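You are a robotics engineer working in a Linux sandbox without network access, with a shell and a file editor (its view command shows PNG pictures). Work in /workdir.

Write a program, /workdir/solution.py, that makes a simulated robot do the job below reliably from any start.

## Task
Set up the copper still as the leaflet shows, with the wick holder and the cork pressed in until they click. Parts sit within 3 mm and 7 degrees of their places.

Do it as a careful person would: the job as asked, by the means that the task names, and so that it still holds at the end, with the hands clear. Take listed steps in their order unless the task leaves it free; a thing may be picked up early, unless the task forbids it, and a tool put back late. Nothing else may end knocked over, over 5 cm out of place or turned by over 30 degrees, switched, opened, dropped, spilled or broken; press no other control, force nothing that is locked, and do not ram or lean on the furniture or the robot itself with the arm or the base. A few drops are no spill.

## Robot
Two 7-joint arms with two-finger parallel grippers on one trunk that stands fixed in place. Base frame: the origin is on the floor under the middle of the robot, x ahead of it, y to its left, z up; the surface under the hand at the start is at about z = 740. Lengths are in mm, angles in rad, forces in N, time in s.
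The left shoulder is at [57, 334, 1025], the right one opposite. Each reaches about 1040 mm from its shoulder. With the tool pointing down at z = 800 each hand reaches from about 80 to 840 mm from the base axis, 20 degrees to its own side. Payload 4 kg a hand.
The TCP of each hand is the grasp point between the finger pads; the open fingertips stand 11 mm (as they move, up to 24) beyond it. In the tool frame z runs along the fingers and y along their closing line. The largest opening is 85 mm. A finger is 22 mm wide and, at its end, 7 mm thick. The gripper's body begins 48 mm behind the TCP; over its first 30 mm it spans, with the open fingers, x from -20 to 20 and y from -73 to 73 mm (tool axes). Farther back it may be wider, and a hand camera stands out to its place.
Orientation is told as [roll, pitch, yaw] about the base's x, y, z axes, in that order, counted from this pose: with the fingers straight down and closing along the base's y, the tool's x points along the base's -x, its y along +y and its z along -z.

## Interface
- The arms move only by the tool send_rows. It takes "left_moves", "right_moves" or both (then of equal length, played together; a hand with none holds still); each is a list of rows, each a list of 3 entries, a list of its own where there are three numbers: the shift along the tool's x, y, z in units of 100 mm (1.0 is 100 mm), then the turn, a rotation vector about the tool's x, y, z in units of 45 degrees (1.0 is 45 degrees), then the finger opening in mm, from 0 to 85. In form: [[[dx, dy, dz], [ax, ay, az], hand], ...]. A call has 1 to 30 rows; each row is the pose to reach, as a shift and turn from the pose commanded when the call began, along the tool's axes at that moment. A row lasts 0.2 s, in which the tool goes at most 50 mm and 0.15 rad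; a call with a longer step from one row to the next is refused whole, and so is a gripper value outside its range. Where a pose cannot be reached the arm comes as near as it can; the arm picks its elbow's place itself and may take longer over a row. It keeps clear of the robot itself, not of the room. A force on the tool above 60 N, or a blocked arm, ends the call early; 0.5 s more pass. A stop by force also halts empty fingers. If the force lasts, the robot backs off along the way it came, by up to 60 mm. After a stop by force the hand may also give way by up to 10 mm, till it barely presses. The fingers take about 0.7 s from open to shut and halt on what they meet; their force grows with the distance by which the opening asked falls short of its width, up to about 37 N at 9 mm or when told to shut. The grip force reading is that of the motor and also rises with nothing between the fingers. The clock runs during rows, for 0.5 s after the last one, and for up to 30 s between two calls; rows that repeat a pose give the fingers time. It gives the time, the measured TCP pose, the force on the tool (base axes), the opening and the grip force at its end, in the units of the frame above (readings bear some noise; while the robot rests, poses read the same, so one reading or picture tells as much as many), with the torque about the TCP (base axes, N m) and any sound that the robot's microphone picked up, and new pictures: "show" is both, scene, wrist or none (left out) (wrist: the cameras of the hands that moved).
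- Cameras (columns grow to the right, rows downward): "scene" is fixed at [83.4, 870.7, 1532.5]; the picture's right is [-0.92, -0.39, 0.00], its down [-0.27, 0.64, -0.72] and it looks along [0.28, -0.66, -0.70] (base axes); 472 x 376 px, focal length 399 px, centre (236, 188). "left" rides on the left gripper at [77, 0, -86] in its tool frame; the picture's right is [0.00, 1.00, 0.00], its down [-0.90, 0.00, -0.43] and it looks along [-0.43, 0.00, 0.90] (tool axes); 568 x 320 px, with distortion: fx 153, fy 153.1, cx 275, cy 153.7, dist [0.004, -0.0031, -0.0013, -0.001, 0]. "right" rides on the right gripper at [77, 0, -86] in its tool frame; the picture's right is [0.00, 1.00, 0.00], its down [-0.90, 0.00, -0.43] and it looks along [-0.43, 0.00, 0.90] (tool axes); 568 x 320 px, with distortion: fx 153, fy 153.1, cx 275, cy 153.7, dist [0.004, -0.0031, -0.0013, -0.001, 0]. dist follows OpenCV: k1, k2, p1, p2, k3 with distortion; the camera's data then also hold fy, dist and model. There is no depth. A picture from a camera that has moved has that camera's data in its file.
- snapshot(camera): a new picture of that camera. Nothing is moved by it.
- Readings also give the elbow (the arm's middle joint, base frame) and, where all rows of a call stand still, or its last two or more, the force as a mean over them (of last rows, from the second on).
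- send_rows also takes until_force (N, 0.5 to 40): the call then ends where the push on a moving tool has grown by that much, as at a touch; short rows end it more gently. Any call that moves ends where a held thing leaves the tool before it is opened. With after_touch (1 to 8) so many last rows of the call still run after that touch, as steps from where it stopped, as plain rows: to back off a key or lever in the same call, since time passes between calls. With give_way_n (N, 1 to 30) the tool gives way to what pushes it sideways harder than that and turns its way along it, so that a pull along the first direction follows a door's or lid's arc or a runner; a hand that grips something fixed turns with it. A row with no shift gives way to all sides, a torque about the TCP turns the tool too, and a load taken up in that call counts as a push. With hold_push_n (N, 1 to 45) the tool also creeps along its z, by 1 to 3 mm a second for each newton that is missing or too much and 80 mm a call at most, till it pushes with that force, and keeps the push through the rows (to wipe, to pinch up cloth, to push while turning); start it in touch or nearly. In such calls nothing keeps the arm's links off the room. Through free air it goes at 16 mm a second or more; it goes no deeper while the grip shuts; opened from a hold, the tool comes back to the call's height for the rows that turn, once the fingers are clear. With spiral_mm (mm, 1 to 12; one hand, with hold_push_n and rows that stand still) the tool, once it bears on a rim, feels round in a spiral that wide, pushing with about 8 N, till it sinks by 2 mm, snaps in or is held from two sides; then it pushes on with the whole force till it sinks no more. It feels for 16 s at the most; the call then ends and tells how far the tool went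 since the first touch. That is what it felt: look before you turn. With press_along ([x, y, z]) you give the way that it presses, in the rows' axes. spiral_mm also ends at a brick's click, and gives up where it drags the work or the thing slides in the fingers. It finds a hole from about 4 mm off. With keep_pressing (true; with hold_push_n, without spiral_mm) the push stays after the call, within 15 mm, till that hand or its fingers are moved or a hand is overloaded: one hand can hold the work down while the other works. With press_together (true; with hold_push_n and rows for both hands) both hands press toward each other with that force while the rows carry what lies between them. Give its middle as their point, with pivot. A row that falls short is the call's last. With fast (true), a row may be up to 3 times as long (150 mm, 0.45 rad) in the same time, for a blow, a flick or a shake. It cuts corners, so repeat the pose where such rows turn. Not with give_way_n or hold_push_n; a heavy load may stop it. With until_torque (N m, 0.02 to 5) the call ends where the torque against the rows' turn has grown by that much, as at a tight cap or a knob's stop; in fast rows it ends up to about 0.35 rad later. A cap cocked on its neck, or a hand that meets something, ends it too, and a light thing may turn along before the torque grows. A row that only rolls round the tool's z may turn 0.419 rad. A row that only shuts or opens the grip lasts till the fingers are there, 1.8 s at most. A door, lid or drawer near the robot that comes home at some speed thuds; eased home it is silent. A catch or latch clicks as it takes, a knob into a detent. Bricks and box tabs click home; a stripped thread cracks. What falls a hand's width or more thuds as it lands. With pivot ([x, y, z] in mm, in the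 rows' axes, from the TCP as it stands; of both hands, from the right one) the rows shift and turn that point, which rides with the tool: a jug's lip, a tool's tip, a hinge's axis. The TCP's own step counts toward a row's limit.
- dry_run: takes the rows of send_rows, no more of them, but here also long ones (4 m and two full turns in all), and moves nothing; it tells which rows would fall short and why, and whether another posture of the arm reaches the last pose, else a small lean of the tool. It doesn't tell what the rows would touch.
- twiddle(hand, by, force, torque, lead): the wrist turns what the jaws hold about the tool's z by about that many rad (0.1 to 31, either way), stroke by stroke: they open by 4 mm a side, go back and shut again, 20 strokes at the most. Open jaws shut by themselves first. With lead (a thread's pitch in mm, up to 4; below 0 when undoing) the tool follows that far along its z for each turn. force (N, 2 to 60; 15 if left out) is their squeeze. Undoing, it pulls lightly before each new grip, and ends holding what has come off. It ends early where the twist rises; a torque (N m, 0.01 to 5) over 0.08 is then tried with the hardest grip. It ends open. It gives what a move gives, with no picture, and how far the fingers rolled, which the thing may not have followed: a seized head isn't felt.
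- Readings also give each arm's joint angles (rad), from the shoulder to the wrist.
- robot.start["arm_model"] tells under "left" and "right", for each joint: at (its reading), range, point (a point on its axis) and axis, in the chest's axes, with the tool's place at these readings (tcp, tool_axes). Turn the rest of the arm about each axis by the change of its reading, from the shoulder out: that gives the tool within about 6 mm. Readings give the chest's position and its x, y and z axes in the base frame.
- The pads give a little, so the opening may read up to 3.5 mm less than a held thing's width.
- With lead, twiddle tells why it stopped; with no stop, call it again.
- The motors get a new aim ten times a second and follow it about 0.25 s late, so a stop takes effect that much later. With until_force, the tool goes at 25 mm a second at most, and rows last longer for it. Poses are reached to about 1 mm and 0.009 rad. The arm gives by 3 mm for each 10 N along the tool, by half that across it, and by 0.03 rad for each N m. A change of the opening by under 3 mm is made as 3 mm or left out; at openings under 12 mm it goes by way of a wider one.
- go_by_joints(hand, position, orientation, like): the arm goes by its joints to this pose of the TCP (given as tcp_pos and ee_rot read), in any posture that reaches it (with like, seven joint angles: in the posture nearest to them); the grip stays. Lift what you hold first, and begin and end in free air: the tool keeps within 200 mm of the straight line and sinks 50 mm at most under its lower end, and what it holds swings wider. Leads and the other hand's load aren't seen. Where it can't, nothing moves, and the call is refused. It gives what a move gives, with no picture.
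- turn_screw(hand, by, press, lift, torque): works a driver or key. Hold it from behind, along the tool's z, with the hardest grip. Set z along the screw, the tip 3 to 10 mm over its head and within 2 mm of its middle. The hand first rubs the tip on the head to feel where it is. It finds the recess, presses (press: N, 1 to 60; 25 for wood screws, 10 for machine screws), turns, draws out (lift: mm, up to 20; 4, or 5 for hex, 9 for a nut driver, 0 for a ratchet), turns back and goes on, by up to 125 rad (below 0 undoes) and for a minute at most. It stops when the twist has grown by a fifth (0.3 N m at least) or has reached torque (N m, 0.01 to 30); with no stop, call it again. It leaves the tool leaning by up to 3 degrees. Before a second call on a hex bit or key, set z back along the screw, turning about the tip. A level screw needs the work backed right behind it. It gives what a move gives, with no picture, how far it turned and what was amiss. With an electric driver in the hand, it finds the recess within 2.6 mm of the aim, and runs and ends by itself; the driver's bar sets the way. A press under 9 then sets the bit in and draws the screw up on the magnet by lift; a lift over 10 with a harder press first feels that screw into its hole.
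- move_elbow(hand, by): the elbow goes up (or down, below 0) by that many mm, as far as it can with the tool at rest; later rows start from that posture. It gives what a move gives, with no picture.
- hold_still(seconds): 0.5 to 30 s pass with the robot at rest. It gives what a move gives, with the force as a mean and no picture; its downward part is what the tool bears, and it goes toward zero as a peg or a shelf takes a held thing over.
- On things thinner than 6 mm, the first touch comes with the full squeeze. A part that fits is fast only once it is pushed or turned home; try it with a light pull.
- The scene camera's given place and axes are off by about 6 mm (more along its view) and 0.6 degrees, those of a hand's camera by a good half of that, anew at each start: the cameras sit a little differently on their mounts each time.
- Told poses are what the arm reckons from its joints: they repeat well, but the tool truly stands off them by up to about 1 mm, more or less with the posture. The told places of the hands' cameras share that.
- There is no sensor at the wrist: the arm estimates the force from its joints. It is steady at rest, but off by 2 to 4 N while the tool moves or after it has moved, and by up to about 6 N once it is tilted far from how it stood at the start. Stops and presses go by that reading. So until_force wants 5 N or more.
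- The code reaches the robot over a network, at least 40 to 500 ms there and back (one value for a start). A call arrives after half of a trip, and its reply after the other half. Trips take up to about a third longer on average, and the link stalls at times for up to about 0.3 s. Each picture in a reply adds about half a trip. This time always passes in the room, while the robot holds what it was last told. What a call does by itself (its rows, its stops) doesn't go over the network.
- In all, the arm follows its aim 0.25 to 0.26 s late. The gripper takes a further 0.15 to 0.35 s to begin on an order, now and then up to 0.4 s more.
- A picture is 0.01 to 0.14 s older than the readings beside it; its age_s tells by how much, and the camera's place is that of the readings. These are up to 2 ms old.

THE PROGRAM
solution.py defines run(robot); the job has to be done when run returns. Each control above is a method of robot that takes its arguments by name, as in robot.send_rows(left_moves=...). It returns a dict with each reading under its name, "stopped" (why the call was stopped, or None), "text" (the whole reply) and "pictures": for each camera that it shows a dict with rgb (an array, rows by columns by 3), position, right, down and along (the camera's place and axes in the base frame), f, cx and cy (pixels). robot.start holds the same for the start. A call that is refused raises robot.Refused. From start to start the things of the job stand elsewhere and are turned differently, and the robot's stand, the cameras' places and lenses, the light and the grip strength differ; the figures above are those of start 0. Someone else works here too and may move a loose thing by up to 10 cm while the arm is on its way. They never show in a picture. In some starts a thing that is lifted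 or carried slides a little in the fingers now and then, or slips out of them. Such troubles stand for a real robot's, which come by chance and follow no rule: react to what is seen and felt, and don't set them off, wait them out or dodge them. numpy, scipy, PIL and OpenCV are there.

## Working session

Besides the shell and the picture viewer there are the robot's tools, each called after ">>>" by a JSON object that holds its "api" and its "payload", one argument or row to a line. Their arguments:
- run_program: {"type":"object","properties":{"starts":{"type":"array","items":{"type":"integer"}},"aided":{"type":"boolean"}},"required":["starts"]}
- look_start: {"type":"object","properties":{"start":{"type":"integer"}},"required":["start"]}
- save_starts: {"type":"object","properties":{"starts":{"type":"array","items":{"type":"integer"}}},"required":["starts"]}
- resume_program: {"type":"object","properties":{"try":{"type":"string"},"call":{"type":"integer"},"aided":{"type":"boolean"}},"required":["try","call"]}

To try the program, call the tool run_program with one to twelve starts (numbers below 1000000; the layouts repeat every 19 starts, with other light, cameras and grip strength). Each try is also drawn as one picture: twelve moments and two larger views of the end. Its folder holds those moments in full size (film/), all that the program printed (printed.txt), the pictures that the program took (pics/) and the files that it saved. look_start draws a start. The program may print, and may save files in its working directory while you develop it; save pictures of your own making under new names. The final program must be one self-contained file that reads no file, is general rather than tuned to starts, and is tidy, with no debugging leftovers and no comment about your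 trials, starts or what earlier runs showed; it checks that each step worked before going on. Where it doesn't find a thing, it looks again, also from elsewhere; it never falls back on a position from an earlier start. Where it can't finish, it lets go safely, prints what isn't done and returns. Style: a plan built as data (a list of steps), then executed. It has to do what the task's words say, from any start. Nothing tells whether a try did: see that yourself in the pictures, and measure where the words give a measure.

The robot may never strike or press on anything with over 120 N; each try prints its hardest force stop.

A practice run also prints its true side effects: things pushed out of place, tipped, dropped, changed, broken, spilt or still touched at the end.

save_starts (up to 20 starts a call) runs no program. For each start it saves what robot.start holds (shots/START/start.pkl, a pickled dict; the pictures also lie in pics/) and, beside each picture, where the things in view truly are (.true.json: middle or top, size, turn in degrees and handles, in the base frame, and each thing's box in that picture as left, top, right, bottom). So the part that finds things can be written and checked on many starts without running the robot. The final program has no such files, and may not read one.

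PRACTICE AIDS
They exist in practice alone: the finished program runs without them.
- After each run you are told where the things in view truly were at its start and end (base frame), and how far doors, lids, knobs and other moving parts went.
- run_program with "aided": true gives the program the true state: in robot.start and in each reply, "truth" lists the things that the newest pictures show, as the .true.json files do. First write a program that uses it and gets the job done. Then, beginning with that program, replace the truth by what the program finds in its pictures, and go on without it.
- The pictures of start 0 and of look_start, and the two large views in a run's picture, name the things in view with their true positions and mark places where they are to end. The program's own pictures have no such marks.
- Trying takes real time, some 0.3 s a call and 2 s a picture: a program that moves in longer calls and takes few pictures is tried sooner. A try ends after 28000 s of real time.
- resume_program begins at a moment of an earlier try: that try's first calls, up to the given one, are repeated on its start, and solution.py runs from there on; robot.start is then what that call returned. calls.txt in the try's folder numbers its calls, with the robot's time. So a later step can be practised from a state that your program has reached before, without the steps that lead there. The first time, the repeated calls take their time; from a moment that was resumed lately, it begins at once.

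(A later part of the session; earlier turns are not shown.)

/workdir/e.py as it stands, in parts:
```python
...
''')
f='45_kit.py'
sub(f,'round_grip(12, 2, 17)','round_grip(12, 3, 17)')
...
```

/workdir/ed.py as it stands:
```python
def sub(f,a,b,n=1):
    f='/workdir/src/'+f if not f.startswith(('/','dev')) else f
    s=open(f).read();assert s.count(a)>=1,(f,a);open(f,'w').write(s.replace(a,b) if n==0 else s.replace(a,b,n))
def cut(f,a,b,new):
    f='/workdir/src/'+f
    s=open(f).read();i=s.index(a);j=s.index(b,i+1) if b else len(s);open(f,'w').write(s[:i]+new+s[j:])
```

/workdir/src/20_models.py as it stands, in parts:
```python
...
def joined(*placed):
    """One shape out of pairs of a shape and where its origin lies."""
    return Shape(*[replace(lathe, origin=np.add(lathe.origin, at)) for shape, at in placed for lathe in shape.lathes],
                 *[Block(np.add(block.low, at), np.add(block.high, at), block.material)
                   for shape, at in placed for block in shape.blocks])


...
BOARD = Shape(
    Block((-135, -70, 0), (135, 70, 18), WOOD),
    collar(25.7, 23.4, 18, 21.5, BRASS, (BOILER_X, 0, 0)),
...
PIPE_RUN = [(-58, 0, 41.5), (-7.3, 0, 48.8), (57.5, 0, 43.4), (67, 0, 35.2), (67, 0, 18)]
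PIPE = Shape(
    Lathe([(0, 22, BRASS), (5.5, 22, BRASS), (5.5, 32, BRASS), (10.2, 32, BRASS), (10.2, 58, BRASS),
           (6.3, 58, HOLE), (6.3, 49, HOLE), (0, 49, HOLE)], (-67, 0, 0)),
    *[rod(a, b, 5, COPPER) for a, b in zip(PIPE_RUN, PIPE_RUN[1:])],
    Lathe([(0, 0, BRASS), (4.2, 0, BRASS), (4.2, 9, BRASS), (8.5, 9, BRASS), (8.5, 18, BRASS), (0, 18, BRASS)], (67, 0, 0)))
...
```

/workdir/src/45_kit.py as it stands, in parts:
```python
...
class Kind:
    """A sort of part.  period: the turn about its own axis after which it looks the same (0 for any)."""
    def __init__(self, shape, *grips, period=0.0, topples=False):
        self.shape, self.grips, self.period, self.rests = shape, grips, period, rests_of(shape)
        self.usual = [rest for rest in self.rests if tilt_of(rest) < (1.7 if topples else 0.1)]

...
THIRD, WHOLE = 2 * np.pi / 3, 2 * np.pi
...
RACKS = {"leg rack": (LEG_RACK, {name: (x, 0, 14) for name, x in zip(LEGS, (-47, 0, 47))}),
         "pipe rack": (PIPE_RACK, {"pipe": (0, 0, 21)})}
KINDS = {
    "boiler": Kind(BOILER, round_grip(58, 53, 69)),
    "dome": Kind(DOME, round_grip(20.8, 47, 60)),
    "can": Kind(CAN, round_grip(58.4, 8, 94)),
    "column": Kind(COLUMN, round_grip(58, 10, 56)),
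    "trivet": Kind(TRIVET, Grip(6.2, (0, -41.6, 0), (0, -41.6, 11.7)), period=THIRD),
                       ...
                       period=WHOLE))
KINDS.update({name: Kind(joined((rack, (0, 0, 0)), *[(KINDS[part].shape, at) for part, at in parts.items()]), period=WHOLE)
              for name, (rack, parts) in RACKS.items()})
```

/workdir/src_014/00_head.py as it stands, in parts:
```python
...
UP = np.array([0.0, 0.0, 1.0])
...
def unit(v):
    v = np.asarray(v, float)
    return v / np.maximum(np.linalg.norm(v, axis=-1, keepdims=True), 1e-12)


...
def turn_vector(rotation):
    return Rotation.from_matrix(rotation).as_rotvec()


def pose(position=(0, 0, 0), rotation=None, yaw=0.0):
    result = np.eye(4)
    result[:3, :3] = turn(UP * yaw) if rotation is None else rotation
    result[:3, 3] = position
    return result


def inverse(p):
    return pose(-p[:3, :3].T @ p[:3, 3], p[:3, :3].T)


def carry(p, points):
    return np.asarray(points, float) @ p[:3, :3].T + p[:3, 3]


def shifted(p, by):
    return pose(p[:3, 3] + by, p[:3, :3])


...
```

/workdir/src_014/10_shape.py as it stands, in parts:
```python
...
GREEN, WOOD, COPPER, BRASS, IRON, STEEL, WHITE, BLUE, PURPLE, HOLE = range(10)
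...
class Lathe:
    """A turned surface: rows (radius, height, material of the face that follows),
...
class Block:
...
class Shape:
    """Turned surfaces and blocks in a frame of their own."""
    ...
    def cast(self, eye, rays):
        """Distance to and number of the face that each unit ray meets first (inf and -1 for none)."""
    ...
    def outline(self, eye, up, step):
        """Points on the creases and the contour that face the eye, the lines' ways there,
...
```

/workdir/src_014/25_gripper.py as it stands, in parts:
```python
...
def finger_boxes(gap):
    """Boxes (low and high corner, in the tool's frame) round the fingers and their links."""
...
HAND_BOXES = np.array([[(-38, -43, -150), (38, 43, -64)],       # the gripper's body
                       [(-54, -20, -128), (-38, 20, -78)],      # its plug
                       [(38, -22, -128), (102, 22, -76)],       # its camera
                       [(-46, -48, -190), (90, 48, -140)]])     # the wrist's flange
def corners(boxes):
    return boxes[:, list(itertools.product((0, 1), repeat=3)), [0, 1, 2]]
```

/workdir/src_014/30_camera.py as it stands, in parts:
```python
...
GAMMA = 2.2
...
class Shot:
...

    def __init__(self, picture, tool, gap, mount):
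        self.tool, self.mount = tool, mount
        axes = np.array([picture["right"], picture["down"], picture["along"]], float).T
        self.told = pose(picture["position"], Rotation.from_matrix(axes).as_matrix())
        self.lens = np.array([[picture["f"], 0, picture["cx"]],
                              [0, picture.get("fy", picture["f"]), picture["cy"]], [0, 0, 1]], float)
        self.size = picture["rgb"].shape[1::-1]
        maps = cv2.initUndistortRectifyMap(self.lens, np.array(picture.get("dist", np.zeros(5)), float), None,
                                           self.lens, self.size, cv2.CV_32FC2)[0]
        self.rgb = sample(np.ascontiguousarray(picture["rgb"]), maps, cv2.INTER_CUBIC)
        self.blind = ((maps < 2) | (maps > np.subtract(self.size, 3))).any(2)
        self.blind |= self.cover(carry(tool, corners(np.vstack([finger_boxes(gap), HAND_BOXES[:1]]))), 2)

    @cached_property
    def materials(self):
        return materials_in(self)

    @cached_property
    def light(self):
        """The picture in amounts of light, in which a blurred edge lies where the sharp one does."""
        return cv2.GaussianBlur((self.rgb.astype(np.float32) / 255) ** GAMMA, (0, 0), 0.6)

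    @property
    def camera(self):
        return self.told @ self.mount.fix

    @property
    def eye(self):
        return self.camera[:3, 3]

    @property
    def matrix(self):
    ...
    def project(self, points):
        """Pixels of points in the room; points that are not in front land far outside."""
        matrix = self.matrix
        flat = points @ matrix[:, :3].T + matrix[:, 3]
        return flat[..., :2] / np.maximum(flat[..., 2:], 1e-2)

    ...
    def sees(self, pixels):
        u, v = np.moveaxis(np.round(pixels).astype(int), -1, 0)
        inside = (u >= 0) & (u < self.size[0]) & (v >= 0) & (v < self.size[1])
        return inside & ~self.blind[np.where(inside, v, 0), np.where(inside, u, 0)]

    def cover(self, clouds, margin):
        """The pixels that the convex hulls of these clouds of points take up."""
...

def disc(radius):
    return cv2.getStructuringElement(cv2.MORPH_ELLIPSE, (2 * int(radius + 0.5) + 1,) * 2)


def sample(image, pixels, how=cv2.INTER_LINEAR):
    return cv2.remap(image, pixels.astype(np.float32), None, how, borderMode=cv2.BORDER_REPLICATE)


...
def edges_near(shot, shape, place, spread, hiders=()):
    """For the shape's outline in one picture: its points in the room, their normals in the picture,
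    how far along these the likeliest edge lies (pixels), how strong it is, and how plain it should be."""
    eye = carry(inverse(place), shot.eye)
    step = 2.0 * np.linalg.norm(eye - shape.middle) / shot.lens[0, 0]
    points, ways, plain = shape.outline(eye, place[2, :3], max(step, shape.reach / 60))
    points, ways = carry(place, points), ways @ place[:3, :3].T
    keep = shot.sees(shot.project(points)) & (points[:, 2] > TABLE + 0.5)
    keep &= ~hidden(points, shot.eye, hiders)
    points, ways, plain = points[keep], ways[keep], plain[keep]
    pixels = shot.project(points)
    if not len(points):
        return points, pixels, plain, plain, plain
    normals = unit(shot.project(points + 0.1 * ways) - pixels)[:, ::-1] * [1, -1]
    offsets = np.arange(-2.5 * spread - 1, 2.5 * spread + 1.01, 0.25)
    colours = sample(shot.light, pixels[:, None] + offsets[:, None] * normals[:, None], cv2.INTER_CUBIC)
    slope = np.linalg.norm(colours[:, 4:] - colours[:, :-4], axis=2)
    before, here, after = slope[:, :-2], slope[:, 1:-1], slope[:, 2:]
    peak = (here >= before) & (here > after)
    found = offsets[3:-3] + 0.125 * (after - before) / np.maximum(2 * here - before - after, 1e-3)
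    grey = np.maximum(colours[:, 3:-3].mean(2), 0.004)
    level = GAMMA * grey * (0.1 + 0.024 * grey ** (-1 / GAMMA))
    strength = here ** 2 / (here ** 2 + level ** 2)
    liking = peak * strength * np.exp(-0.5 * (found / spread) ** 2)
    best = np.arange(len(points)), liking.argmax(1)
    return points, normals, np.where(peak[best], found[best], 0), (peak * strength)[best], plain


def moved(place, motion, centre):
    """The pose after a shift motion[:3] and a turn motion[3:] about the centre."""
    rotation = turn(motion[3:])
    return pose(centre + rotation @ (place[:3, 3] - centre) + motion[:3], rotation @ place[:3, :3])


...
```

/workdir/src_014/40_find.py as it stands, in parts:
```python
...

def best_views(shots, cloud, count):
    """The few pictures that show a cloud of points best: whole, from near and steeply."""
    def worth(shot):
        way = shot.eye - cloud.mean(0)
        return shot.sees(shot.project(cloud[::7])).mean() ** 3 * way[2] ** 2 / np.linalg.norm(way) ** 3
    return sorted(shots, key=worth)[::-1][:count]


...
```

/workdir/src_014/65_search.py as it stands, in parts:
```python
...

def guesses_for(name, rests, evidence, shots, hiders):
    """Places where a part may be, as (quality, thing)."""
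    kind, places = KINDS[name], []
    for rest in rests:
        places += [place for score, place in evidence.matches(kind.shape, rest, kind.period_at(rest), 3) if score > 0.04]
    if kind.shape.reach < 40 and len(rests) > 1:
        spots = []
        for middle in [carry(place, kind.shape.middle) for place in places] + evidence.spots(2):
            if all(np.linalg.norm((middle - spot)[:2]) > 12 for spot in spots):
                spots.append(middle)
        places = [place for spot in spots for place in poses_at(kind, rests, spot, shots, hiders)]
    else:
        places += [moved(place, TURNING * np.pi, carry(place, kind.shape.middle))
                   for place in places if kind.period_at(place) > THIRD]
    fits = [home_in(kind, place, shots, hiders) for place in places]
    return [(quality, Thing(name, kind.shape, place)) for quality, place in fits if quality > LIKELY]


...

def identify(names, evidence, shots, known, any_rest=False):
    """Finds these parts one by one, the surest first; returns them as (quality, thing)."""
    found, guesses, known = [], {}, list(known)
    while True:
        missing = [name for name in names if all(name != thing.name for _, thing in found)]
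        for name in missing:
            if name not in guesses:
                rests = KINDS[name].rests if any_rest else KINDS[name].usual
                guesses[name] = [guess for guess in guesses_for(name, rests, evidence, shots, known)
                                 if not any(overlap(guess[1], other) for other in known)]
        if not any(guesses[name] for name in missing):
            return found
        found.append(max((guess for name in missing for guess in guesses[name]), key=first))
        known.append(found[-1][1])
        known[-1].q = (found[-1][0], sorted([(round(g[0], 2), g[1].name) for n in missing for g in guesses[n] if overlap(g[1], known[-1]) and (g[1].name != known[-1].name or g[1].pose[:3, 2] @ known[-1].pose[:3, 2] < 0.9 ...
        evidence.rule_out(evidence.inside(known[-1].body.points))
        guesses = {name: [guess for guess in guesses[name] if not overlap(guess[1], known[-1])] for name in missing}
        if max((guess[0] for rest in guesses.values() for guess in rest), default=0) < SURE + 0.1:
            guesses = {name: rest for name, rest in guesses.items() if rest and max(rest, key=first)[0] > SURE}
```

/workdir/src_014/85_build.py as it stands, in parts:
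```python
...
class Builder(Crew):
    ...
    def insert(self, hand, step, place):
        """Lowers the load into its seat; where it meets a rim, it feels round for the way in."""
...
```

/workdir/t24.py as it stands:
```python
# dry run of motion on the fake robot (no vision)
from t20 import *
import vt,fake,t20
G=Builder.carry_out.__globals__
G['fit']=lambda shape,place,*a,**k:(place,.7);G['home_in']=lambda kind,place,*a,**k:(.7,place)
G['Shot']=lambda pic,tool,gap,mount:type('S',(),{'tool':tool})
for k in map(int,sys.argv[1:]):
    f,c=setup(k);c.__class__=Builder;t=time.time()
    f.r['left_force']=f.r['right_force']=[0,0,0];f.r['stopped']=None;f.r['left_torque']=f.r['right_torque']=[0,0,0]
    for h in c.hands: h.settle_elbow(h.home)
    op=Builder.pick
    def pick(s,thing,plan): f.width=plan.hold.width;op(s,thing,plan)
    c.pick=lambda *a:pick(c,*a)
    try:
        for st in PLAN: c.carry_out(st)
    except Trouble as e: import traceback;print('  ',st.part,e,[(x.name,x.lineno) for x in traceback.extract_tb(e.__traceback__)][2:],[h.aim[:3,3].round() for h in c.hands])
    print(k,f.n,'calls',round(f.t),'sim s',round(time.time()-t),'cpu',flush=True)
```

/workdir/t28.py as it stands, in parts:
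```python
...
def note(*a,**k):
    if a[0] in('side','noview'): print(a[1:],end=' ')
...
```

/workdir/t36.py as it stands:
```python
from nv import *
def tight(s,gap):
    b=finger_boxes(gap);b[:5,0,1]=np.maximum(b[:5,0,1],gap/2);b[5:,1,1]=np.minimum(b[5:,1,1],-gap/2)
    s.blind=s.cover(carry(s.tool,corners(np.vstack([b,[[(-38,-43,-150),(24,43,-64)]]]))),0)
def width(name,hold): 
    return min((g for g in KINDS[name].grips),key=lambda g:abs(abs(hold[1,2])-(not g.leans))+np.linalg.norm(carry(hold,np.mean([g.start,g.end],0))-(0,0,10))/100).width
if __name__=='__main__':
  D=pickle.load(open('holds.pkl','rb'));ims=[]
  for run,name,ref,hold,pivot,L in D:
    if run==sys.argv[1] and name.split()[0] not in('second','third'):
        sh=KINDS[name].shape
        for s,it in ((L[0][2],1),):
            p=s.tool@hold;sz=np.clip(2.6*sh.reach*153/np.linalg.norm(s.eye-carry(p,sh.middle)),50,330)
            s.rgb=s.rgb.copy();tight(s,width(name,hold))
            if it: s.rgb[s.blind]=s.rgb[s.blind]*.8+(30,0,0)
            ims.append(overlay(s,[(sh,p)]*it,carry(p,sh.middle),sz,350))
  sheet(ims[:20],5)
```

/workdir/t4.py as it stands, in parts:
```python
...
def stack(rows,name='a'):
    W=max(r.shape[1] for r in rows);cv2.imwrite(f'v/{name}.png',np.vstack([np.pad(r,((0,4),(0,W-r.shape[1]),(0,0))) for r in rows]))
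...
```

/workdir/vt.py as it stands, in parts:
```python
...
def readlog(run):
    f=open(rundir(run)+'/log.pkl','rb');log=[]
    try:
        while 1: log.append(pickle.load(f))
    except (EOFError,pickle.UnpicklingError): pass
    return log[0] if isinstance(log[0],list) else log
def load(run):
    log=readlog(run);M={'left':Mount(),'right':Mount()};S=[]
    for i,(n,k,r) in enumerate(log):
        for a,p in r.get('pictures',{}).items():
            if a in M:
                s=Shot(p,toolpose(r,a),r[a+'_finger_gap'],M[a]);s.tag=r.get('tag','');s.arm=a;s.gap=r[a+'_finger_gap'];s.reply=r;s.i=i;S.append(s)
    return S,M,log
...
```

```bash
cd /workdir; python3 ns.py 014_start5 | head -90
```

```text
== 014_start5 <76 END survey cpu 37 set()>
76 lamp: r[0 0] ins[-0.0 -0.2]-0.2 q0.73 off[0.2 0.3 0.4] t1.3
101 flask: l[0 0] ins[0.5 0.7]-0.2 q0.69 off[-0.5 0.8 1.5] t0.9
124 wick h: r[18 72] ins[-0.2 0.0]2.8 push[-0.3 0.1 2.7] spiral[5.7 -2.4 0.7] push20[3.0 -1.9 -3.6] SNAP press -0.3 -1.4  q0.49 off[3.4 -2.3 -0.2] t0.5
160 funnel: r[0 0] ins[1.1 -0.2]0.0 q0.85 off[-0.3 -0.7 1.3] t1.4
180 first : r[0 0] ins[-0.6 0.7]0.0 q0.67 off[0.5 0.3 1.0] t0.3
202 second: r[0 0] ins[-0.4 0.5]0.1 q0.68 off[3.0 -1.2 1.0] t2.7
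223 third : r[0 0] ins[-0.2 0.8]-0.0 q0.68 off[2.9 -0.8 1.3] t2.4
244 trivet: l[0 0] ins[0.5 -0.6]5.8 push[0.7 -0.9 5.5] spiral[1.0 0.8 -0.2] HELD q0.5  off[0.3 1.4 -1.7] t3.3
272 tripod: l[14 14] ins[-0.1 0.4]3.8 SLID push[0.8 0.2 -0.3] q0.64 off[2.5 0.3 1.7] t1.5
295 boiler: l[0 0] ins[-0.2 -0.3]-0.6 q0.68 off[-0.6 -1.2 1.5] t1.2
316 can: r[14 14] SLID ins[0.1 0.7]-0.6 q0.64 off[-0.6 2.8 0.4] t2.0
340 sieve: l[14 14] SLID ins[0.4 0.1]-0.5 q0.65 off[-1.0 0.2 0.9] t1.4
365 coil: r[20 86] ins[0.2 0.2]-0.1 q0.7  off[-0.9 1.2 -0.4] t0.3
389 column: l[14 14] ins[0.2 -0.1]8.9 push[0.5 -0.5 8.7] spiral[-1.3 1.1 -1.3] HELD q0.62 off[-2.6 -0.3 1.4] t1.0
418 lid: r[14 14] ins[-0.3 0.1]-0.2 q0.76 off[0.6 0.0 0.0] t0.5
443 basket: l[14 14] ins[0.1 -0.5]6.7 q0.52 off[-4.4 -2.4 7.3] t0.9
470 dome: r[14 14] ins[0.1 0.7]-3.1 q0.68 off[-0.6 -0.5 -1.0] t0.5
493 pipe: r[14 14] ins[0.1 0.6]-1.4 q0.65 off[0.7 -0.1 -1.3] t1.3
518 cork: r[0 0] ins[0.1 0.4]-4.0 push20[-0.0 0.5 -8.8] press -5.0 -6.4  SNAP q0.67 off[1.2 -1.5 -1.6] t0.7
546 thermo: r[33 57] ins[-0.4 0.5]-4.1 q0.79 off[0.3 -2.6 -6.3] t0.8 <567 END cpu 72 t 975.6>
```

```bash
cd /workdir && cat > /tmp/h.py <<'E'
from vt import *
for run in ('014_start5','013_start20','014_start1035'):
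    log=readlog(run);n=0
    for name,k,r in log:
        if name=='note': continue
        n+=1
        if r.get('heard') or (r.get('stopped') and 'push' not in r['stopped']): print(run,n,name,repr(r.get('heard')),repr(r.get('stopped'))[:200])
print([k for k in log[5][2]])
E
cp /tmp/h.py h.py; python3 h.py | cut -c1-260 | head -40; cat t20.py; cat t26.py
```

```text
014_start5 95 send_rows None "stopped in row 9 (right hand): the force on the tool changed by as much as was asked; the commanded pose now lies on the row's line, as far along as the tool got"
014_start5 142 send_rows None "stopped in row 11 (right hand): the force on the tool changed by as much as was asked; the commanded pose now lies on the row's line, as far along as the tool got"
014_start5 148 send_rows 'snap' None
014_start5 154 send_rows None "stopped in row 11 (right hand): the force on the tool changed by as much as was asked; the commanded pose now lies on the row's line, as far along as the tool got"
014_start5 196 send_rows None "stopped in row 15 (right hand): the force on the tool changed by as much as was asked; the commanded pose now lies on the row's line, as far along as the tool got"
014_start5 217 send_rows None "stopped in row 15 (right hand): the force on the tool changed by as much as was asked; the commanded pose now lies on the row's line, as far along as the tool got"
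014_start5 238 send_rows None "stopped in row 15 (right hand): the force on the tool changed by as much as was asked; the commanded pose now lies on the row's line, as far along as the tool got"
014_start5 262 send_rows None "stopped in row 10 (left hand): the force on the tool changed by as much as was asked; the commanded pose now lies on the row's line, as far along as the tool got"
014_start5 266 send_rows None 'stopped in row 10 (left hand): it sank and bears again, or is held from two sides; the commanded pose is now the measured one'
014_start5 287 send_rows None "stopped in row 9 (left hand): the force on the tool changed by as much as was asked; the commanded pose now lies on the row's line, as far along as the tool got"
014_start5 310 send_rows None "stopped in row 11 (left hand): the force on the tool changed by as much as was asked; the commanded pose now lies on the row's line, as far along as the tool got"
014_start5 359 send_rows None "stopped in row 17 (left hand): the force on the tool changed by as much as was asked; the commanded pose now lies on the row's line, as far along as the tool got"
014_start5 383 send_rows None "stopped in row 21 (right hand): the force on the tool changed by as much as was asked; the commanded pose now lies on the row's line, as far along as the tool got"
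014_start5 408 send_rows None "stopped in row 9 (left hand): the force on the tool changed by as much as was asked; the commanded pose now lies on the row's line, as far along as the tool got"
014_start5 412 send_rows None 'stopped in row 10 (left hand): it sank and bears again, or is held from two sides; the commanded pose is now the measured one'
014_start5 463 send_rows None "stopped in row 8 (left hand): the force on the tool changed by as much as was asked; the commanded pose now lies on the row's line, as far along as the tool got"
014_start5 541 send_rows None "stopped in row 12 (right hand): the force on the tool changed by as much as was asked; the commanded pose now lies on the row's line, as far along as the tool got"
014_start5 542 send_rows 'snap' None
013_start20 89 send_rows None "stopped in row 7 (left hand): the force on the tool changed by as much as was asked; the commanded pose now lies on the row's line, as far along as the tool got"
013_start20 108 send_rows None "stopped in row 7 (left hand): the force on the tool changed by as much as was asked; the commanded pose now lies on the row's line, as far along as the tool got"
013_start20 146 send_rows None "stopped in row 8 (left hand): the force on the tool changed by as much as was asked; the commanded pose now lies on the row's line, as far along as the tool got"
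013_start20 148 send_rows 'snap' 'stopped in row 10 (left hand): it sank and bears again, or is held from two sides; the commanded pose is now the measured one'
013_start20 153 send_rows None "stopped in row 9 (left hand): the force on the tool changed by as much as was asked; the commanded pose now lies on the row's line, as far along as the tool got"
013_start20 196 send_rows None "stopped in row 9 (right hand): the force on the tool changed by as much as was asked; the commanded pose now lies on the row's line, as far along as the tool got"
013_start20 219 send_rows None "stopped in row 6 (right hand): the force on the tool changed by as much as was asked; the commanded pose now lies on the row's line, as far along as the tool got"
013_start20 221 send_rows None 'stopped in row 10 (right hand): it sank and bears again, or is held from two sides; the commanded pose is now the measured one'
013_start20 241 send_rows None "stopped in row 6 (right hand): the force on the tool changed by as much as was asked; the commanded pose now lies on the row's line, as far along as the tool got"
013_start20 243 send_rows None 'stopped in row 10 (right hand): it sank and bears again, or is held from two sides; the commanded pose is now the measured one'
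013_start20 265 send_rows None "stopped in row 12 (left hand): the force on the tool changed by as much as was asked; the commanded pose now lies on the row's line, as far along as the tool got"
013_start20 286 send_rows None "stopped in row 7 (right hand): the force on the tool changed by as much as was asked; the commanded pose now lies on the row's line, as far along as the tool got"
013_start20 288 send_rows None 'stopped in row 10 (right hand): it sank and bears again, or is held from two sides; the commanded pose is now the measured one'
013_start20 331 send_rows None "stopped in row 10 (right hand): the force on the tool changed by as much as was asked; the commanded pose now lies on the row's line, as far along as the tool got"
013_start20 352 send_rows None "stopped in row 8 (left hand): the force on the tool changed by as much as was asked; the commanded pose now lies on the row's line, as far along as the tool got"
013_start20 354 send_rows None 'stopped in row 10 (left hand): it sank and bears again, or is held from two sides; the commanded pose is now the measured one'
013_start20 386 send_rows None 'stopped in row 9 (left hand): the held thing left the tool; the commanded pose is now the measured one'
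013_start20 387 send_rows 'thud' None
014_start1035 156 send_rows None "stopped in row 7 (left hand): the force on the tool changed by as much as was asked; the commanded pose now lies on the row's line, as far along as the tool got"
['stopped', 'text', 't', 'left_tcp_pos', 'left_ee_rot', 'left_force', 'left_torque', 'left_finger_gap', 'left_grasp_force', 'left_joint angles', 'left_elbow', 'right_tcp_pos', 'right_ee_rot', 'right_force', 'right_torque', 'right_finger_gap', 'right_grasp_forc
from fake import *
from sv import RUNS
def setup(k):
    f=Fake(k);c=Crew(f);P=pickle.load(open(rundir(RUNS[k])+'/parts.pkl','rb'));fx,tb,ps=pickle.load(open(rundir(RUNS[k])+'/room2.pkl','rb'))
    c.know_table(tb);r=c.room;r.floor=TABLE+15
    for n,p in P.items():
        if n=='leaflet': r.add(Thing(n,LEAFLET,p,8))
        elif n=='board': r.add(Thing(n,BOARD,p))
        elif n in RACKS:
            r.add(Thing(n,RACKS[n][0],p))
            for m,at in RACKS[n][1].items(): r.add(Thing(m,KINDS[m].shape,p@pose(at)))
        else: r.add(Thing(n,KINDS[n].shape,p))
    return f,c
if __name__=='__main__':
  t=time.time();
  for k in map(int,sys.argv[1:]):
    f,c=setup(k);out=[];T=time.time()
    for st in PLAN:
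        th=c.room.things[st.part];goal=c.room.things['board'].pose@pose(st.seat);t=time.time()
        A,B=Site(c.room,th,th.pose),Site(c.room,th,shifted(goal,UP*3.5*st.clicks),st.depth+25);tr=plan_transfer(c.hands,A,B,12)
        D=lambda tr:f'{tr.hand.name[0]} {tr.hold.cost:.1f}+{tr.start.cost:.1f}+{tr.end.cost:.1f} '+'/'.join('%.0f'%np.degrees(np.arccos(min(1,-(x.place@tr.hold.tool)[2,2]))) for x in(tr.start,tr.end))
        if not tr or tr.cost>3.6 or time.time()-t>2:
            o=f'{st.part[:5]} '+(D(tr) if tr else 'NONE')
            if not tr or tr.start.cost>1.5:
                re=plan_relay(c.hands,th,A,B,tr.cost+1.5 if tr else 18);o+=' RELAY '+(D(re)+f' w{re.hold.width:.0f} ={re.total:.1f}' if re else 'NONE')
            out.append(o+f' {time.time()-t:.0f}s')
        th.put(goal)
    print(k,f'{time.time()-T:.0f}s','; '.join(out),flush=True)
# why do routes fail
exec(open('t24.py').read().split("for k in map")[0])
import collections
def why(self,poses,margin):
    boxes, joints = self.boxes(), self.reading("joint angles")
    if not all(map(self.chain.in_reach, poses[2:])): return 'reach'
    fine = [p for a, b in zip([self.aim, *poses], poses) for p in between(a, b, 2 * ROOMY)]
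    ends = [(end, min(margin, self.clearance(end, boxes) - 1)) for end in (self.aim, poses[-1])]
    for i,p in enumerate(fine):
        needs = [least + np.linalg.norm((p - end)[:2, 3]) / 8 + 15 * np.linalg.norm((p - end)[:3, :3]) for end, least in ends]
        if self.clearance(p, boxes) < min(ROOMY,*needs):
            obs={**{k:t.body for k,t in self.room.things.items()},'parked':self.other.parked,'ofoot':self.other.foot,'foot':self.foot}
            d={k:self.room.clearance(p,boxes,[o],0) for k,o in obs.items()};k=min(d,key=d.get)
            if self.room.clearance(p,boxes,[],self.room.floor)<=d[k]: k='wall/floor'
            return k+str(4*i//len(fine))
    least = min(LEEWAY / 2, self.ease(joints) - 0.02)
    for i,p in enumerate(poses):
        joints = self.chain.step(joints, p)
        if joints is None: return 'ik'
        if self.ease(joints) < least:
            if self.chain.leeway(joints)>=least: return 'arm%d'%(4*i//len(poses))
            L=self.chain.limits;m=np.minimum(joints-L[:,0],L[:,1]-joints);m[3]=min(m[3],joints[3]-.15);m[5]=min(m[5],joints[5]-.1)
            return 'j%d_%d'%(m.argmin()+1,4*i//len(poses))
    return 'ok'
C=collections.Counter();last=[None]
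def passable(self,poses,m):
    w=why(self,poses,m);C[w]+=1;last[0]=(self,poses[-1])
    if w=='ok': C.clear()
    return w=='ok'
G['Hand'].passable=passable
exec("for k in map"+open('t24.py').read().split("for k in map")[1].replace("[h.aim[:3,3].round() for h in c.hands])","dict(C));h,g=last[0];print('    ',h.name,'from',h.aim[:3,3].round(),h.aim[:3,2],h.reading('joint angles'),'\\n     to',g[:3,3].round(),g[:3,2],h.chain.posture(g),h.clearance(h.aim,h.boxes()),h.clearance(g,h.boxes()))"))
```

```bash
cd /workdir && cat > /tmp/p1.py <<'E'
import sys; sys.path.insert(0,'/workdir')
from ed import *
# ---- calibration
sub('20_models.py','Block((-135, -70, 0), (135, 70, 18), WOOD),','Block((-134.2, -69.35, 0), (134.2, 69.35, 17.7), WOOD),')
sub('20_models.py','''PIPE = Shape(
    Lathe([(0, 22, BRASS), (5.5, 22, BRASS), (5.5, 32, BRASS), (10.2, 32, BRASS), (10.2, 58, BRASS),
           (6.3, 58, HOLE), (6.3, 49, HOLE), (0, 49, HOLE)], (-67, 0, 0)),
''','''PIPE_HEAD = Shape(
    Lathe([(0, 22, BRASS), (5.5, 22, BRASS), (5.5, 32, BRASS), (10.2, 32, BRASS), (10.2, 58, BRASS),
           (6.3, 58, HOLE), (6.3, 49, HOLE), (0, 49, HOLE)], (-67, 0, 0)))
PIPE = Shape(
    *PIPE_HEAD.lathes,
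''')
cut('30_camera.py','    def __init__(self, picture, tool, gap, mount):','    @cached_property\n    def materials','''    def __init__(self, picture, tool, gap, mount, holding=False):
        self.tool, self.mount = tool, mount
        axes = np.array([picture["right"], picture["down"], picture["along"]], float).T
        self.told = pose(picture["position"], Rotation.from_matrix(axes).as_matrix())
        self.lens = np.array([[picture["f"], 0, picture["cx"] - 0.5],      # whole numbers are the pixels' middles here
                              [0, picture.get("fy", picture["f"]), picture["cy"] - 0.5], [0, 0, 1]], float)
        self.size = picture["rgb"].shape[1::-1]
        maps = cv2.initUndistortRectifyMap(self.lens, np.array(picture.get("dist", np.zeros(5)), float), None,
                                           self.lens, self.size, cv2.CV_32FC2)[0]
        self.rgb = sample(np.ascontiguousarray(picture["rgb"]), maps, cv2.INTER_CUBIC)
        boxes = np.vstack([finger_boxes(gap), HAND_BOXES[:1]])
        if holding:      # as little as may be is left out next to what is held
            boxes[:5, 0, 1], boxes[5:10, 1, 1] = boxes[:5, 0, 1].clip(gap / 2), boxes[5:10, 1, 1].clip(None, -gap / 2)
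            boxes[10, 1, 0] = 24
        self.blind = ((maps < 2) | (maps > np.subtract(self.size, 3))).any(2)
        self.blind |= self.cover(carry(tool, corners(boxes)), 0 if holding else 2)

''')
sub('30_camera.py','''    @property
    def camera(self):''','''    @cached_property
    def grain(self):
        """How plain an edge there is at each pixel, as a vector at twice the angle of its normal."""
        gx, gy = [cv2.Sobel(self.light, cv2.CV_32F, *order, scale=1 / 8) for order in ((1, 0), (0, 1))]
        xx, yy, xy = (gx * gx).sum(2), (gy * gy).sum(2), (gx * gy).sum(2)
        usual = 0.5 * (xx + yy) + 0.7 * cv2.GaussianBlur(xx + yy, (0, 0), 1.5) + faint(self.light) ** 2 / 4
        return np.dstack([xx - yy, 2 * xy]) / usual[..., None] * ~self.blind[..., None]

    @property
    def camera(self):''')
sub('30_camera.py','''def disc(radius):''','''def faint(light):
    """The step in light that makes a faint edge at these colours."""
    grey = np.maximum(light.mean(-1), 0.004)
    return GAMMA * grey * (0.1 + 0.024 * grey ** (-1 / GAMMA))


def disc(radius):''')
sub('30_camera.py','''    grey = np.maximum(colours[:, 3:-3].mean(2), 0.004)
    level = GAMMA * grey * (0.1 + 0.024 * grey ** (-1 / GAMMA))
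    strength = here ** 2 / (here ** 2 + level ** 2)
''','''    strength = here ** 2 / (here ** 2 + faint(colours[:, 3:-3]) ** 2)
''')
sub('40_find.py','''def best_views(''','''def agreement(shot, shape, places):
    """How well a picture's edges and colours agree with a held shape at each of these places,
    of which the first is the expected one."""
    flat = shot.project(np.vstack([carry(place, shape.points[::9]) for place in places[::3]]))
    low, high = np.clip([flat.min(0) - 2, flat.max(0) + 2], 0, shot.size)
    step = max(np.sqrt(np.prod(high - low + 1)) / 45, 1)
    grid = np.stack(np.meshgrid(*[np.arange(a, b, step) for a, b in zip(low, high)]), -1).reshape(-1, 2)
    grid = grid[shot.sees(grid)]
    rays, shown, sums = shot.rays(grid), shot.materials[tuple(np.round(grid).astype(int).T[::-1])] / 255, []
    for place in places:
        eye = carry(inverse(place), shot.eye)
        step = max(1.5 * np.linalg.norm(eye - shape.middle) / shot.lens[0, 0], shape.reach / 40)
        points, ways, plain = shape.outline(eye, place[2, :3], step)
        pixels = shot.project(carry(place, points))
        u, v = unit(shot.project(carry(place, points + 0.1 * ways)) - pixels).T
        edges = (sample(shot.grain, pixels[None])[0] * np.c_[v * v - u * u, -2 * u * v]).sum(1)
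        weights = shot.sees(pixels) * np.maximum(plain, 0.5) * (0.1 + np.abs(u))
        faces = shape.cast(eye, rays @ place[:3, :3])[1]
        solid = faces >= 0
        colours = shown[solid, shape.materials[faces[solid]]] - 2 * shown[solid, GREEN]
        sums.append(((edges - 0.1) @ weights, (colours - 0.15).sum(), weights.sum() + 3, solid.sum() + 10))
    sums = np.array(sums)
    return (sums[:, :2] / sums[0, 2:]).sum(1)


def slip_of(shot, shape, place, pivot, pull):
    """The pose of a held shape if a picture shows that it has slid between the pads, along an earlier
    pull or straight down, or has swung about the pivot; else None."""
    centre, axis = carry(place, pivot), shot.tool[:3, 1]
    lever = np.linalg.norm(shape.points - pivot, axis=1).max()
    ways = [unit(way - axis * (axis @ way)) for way in np.linspace(pull, -UP, 1 + int(3 * (1 + pull[2]) ** 0.5))]
    tried = [(0.0, shifted(place, way * by)) for way in ways for by in (0, -1, 1, -2, 2)]
    tried += [(0.05, shifted(place, way * by)) for way in ways for by in range(3, 15)]
    tried += [(0.18, moved(place, np.r_[0, 0, 0, axis * sign * by], centre)) for sign in (-1, 1)
              for by in np.arange(4.5 / min(lever, 40), 0.5 + lever / 150, min(0.06, 2 / lever))]
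    doubts, places = zip(*tried)
    scores = agreement(shot, shape, places) - doubts
    best = scores.argmax()
    note("slip", round(scores[np.array(doubts) > 0].max() - scores[np.array(doubts) == 0].max(), 2), (inverse(place) @ places[best])[:3, 3], np.degrees(turn_vector(places[best][:3, :3] @ place[:3, :3].T) @ axis).round()) if doubts[best] else 0  # DEV
    return places[best] if doubts[best] else None


def best_views(''')
# ---- kit / search
sub('45_kit.py','''KINDS.update({name: Kind(joined((rack, (0, 0, 0)), *[(KINDS[part].shape, at) for part, at in parts.items()]), period=WHOLE)
              for name, (rack, parts) in RACKS.items()})''','''

def racked(name, gone=()):
    """A rack with the parts that stand in it, taken as one thing."""
    rack, parts = RACKS[name]
    return Kind(joined((rack, (0, 0, 0)), *[(KINDS[part].shape, at) for part, at in parts.items() if part not in gone]),
                period=WHOLE)''')
sub('65_search.py','''def guesses_for(name, rests, evidence, shots, hiders):
    """Places where a part may be, as (quality, thing)."""
    kind, places = KINDS[name], []
''','''def guesses_for(name, kind, rests, evidence, shots, hiders):
    """Places where a part may be, as (quality, thing)."""
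    places = []
''')
sub('65_search.py','''def identify(names, evidence, shots, known, any_rest=False):
    """Finds these parts one by one, the surest first; returns them as (quality, thing)."""''','''def identify(kinds, evidence, shots, known, any_rest=False):
    """Finds parts of these named kinds one by one, the surest first; returns them as (quality, thing)."""''')
sub('65_search.py','for name in names if','for name in kinds if')
sub('65_search.py','KINDS[name].rests if any_rest else KINDS[name].usual','kinds[name].rests if any_rest else kinds[name].usual')
sub('65_search.py','guesses_for(name, rests, evidence, shots, known)\n','guesses_for(name, kinds[name], rests, evidence, shots, known)\n')
E
python3 /tmp/p1.py && cat > t37.py <<'E'
from t36 import *
import collections
D=pickle.load(open('holds.pkl','rb'));t0=time.time();N=0
G=slip_of.__globals__;out=[]
G['note']=lambda *a,**k:out.append(a)
for run,name,ref,hold,pivot,L in D:
    for n,tag,s,oth in L:
        if tag not in('above','own'): continue
        s.lens=s.lens-[[0,0,.5],[0,0,.5],[0,0,0]]*np.array(0)
        tight(s,width(name,hold));N+=1
        p=slip_of(s,KINDS[name].shape,s.tool@hold,pivot,s.tool[:3,:3]@-ref.tool[2,:3])
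        if p is not None: print(run,name,n,tag,*out[-1][1:])
        for k in('light','materials','grain'): s.__dict__.pop(k,0)
print(N,time.time()-t0)
E
python3 t37.py
```

```text
014_start1035 basket 141 own 0.04 [-2.47  0.   -1.7 ] 0.0
014_start1035 basket 154 above 0.32 [ 0.  0. -8.] 0.0
014_start1073 boiler 142 own 0.46 [-21.86   0.     3.98] 21.0
014_start1073 boiler 155 above 0.49 [-23.45   0.     4.6 ] 22.0
167 40.29600143432617
```

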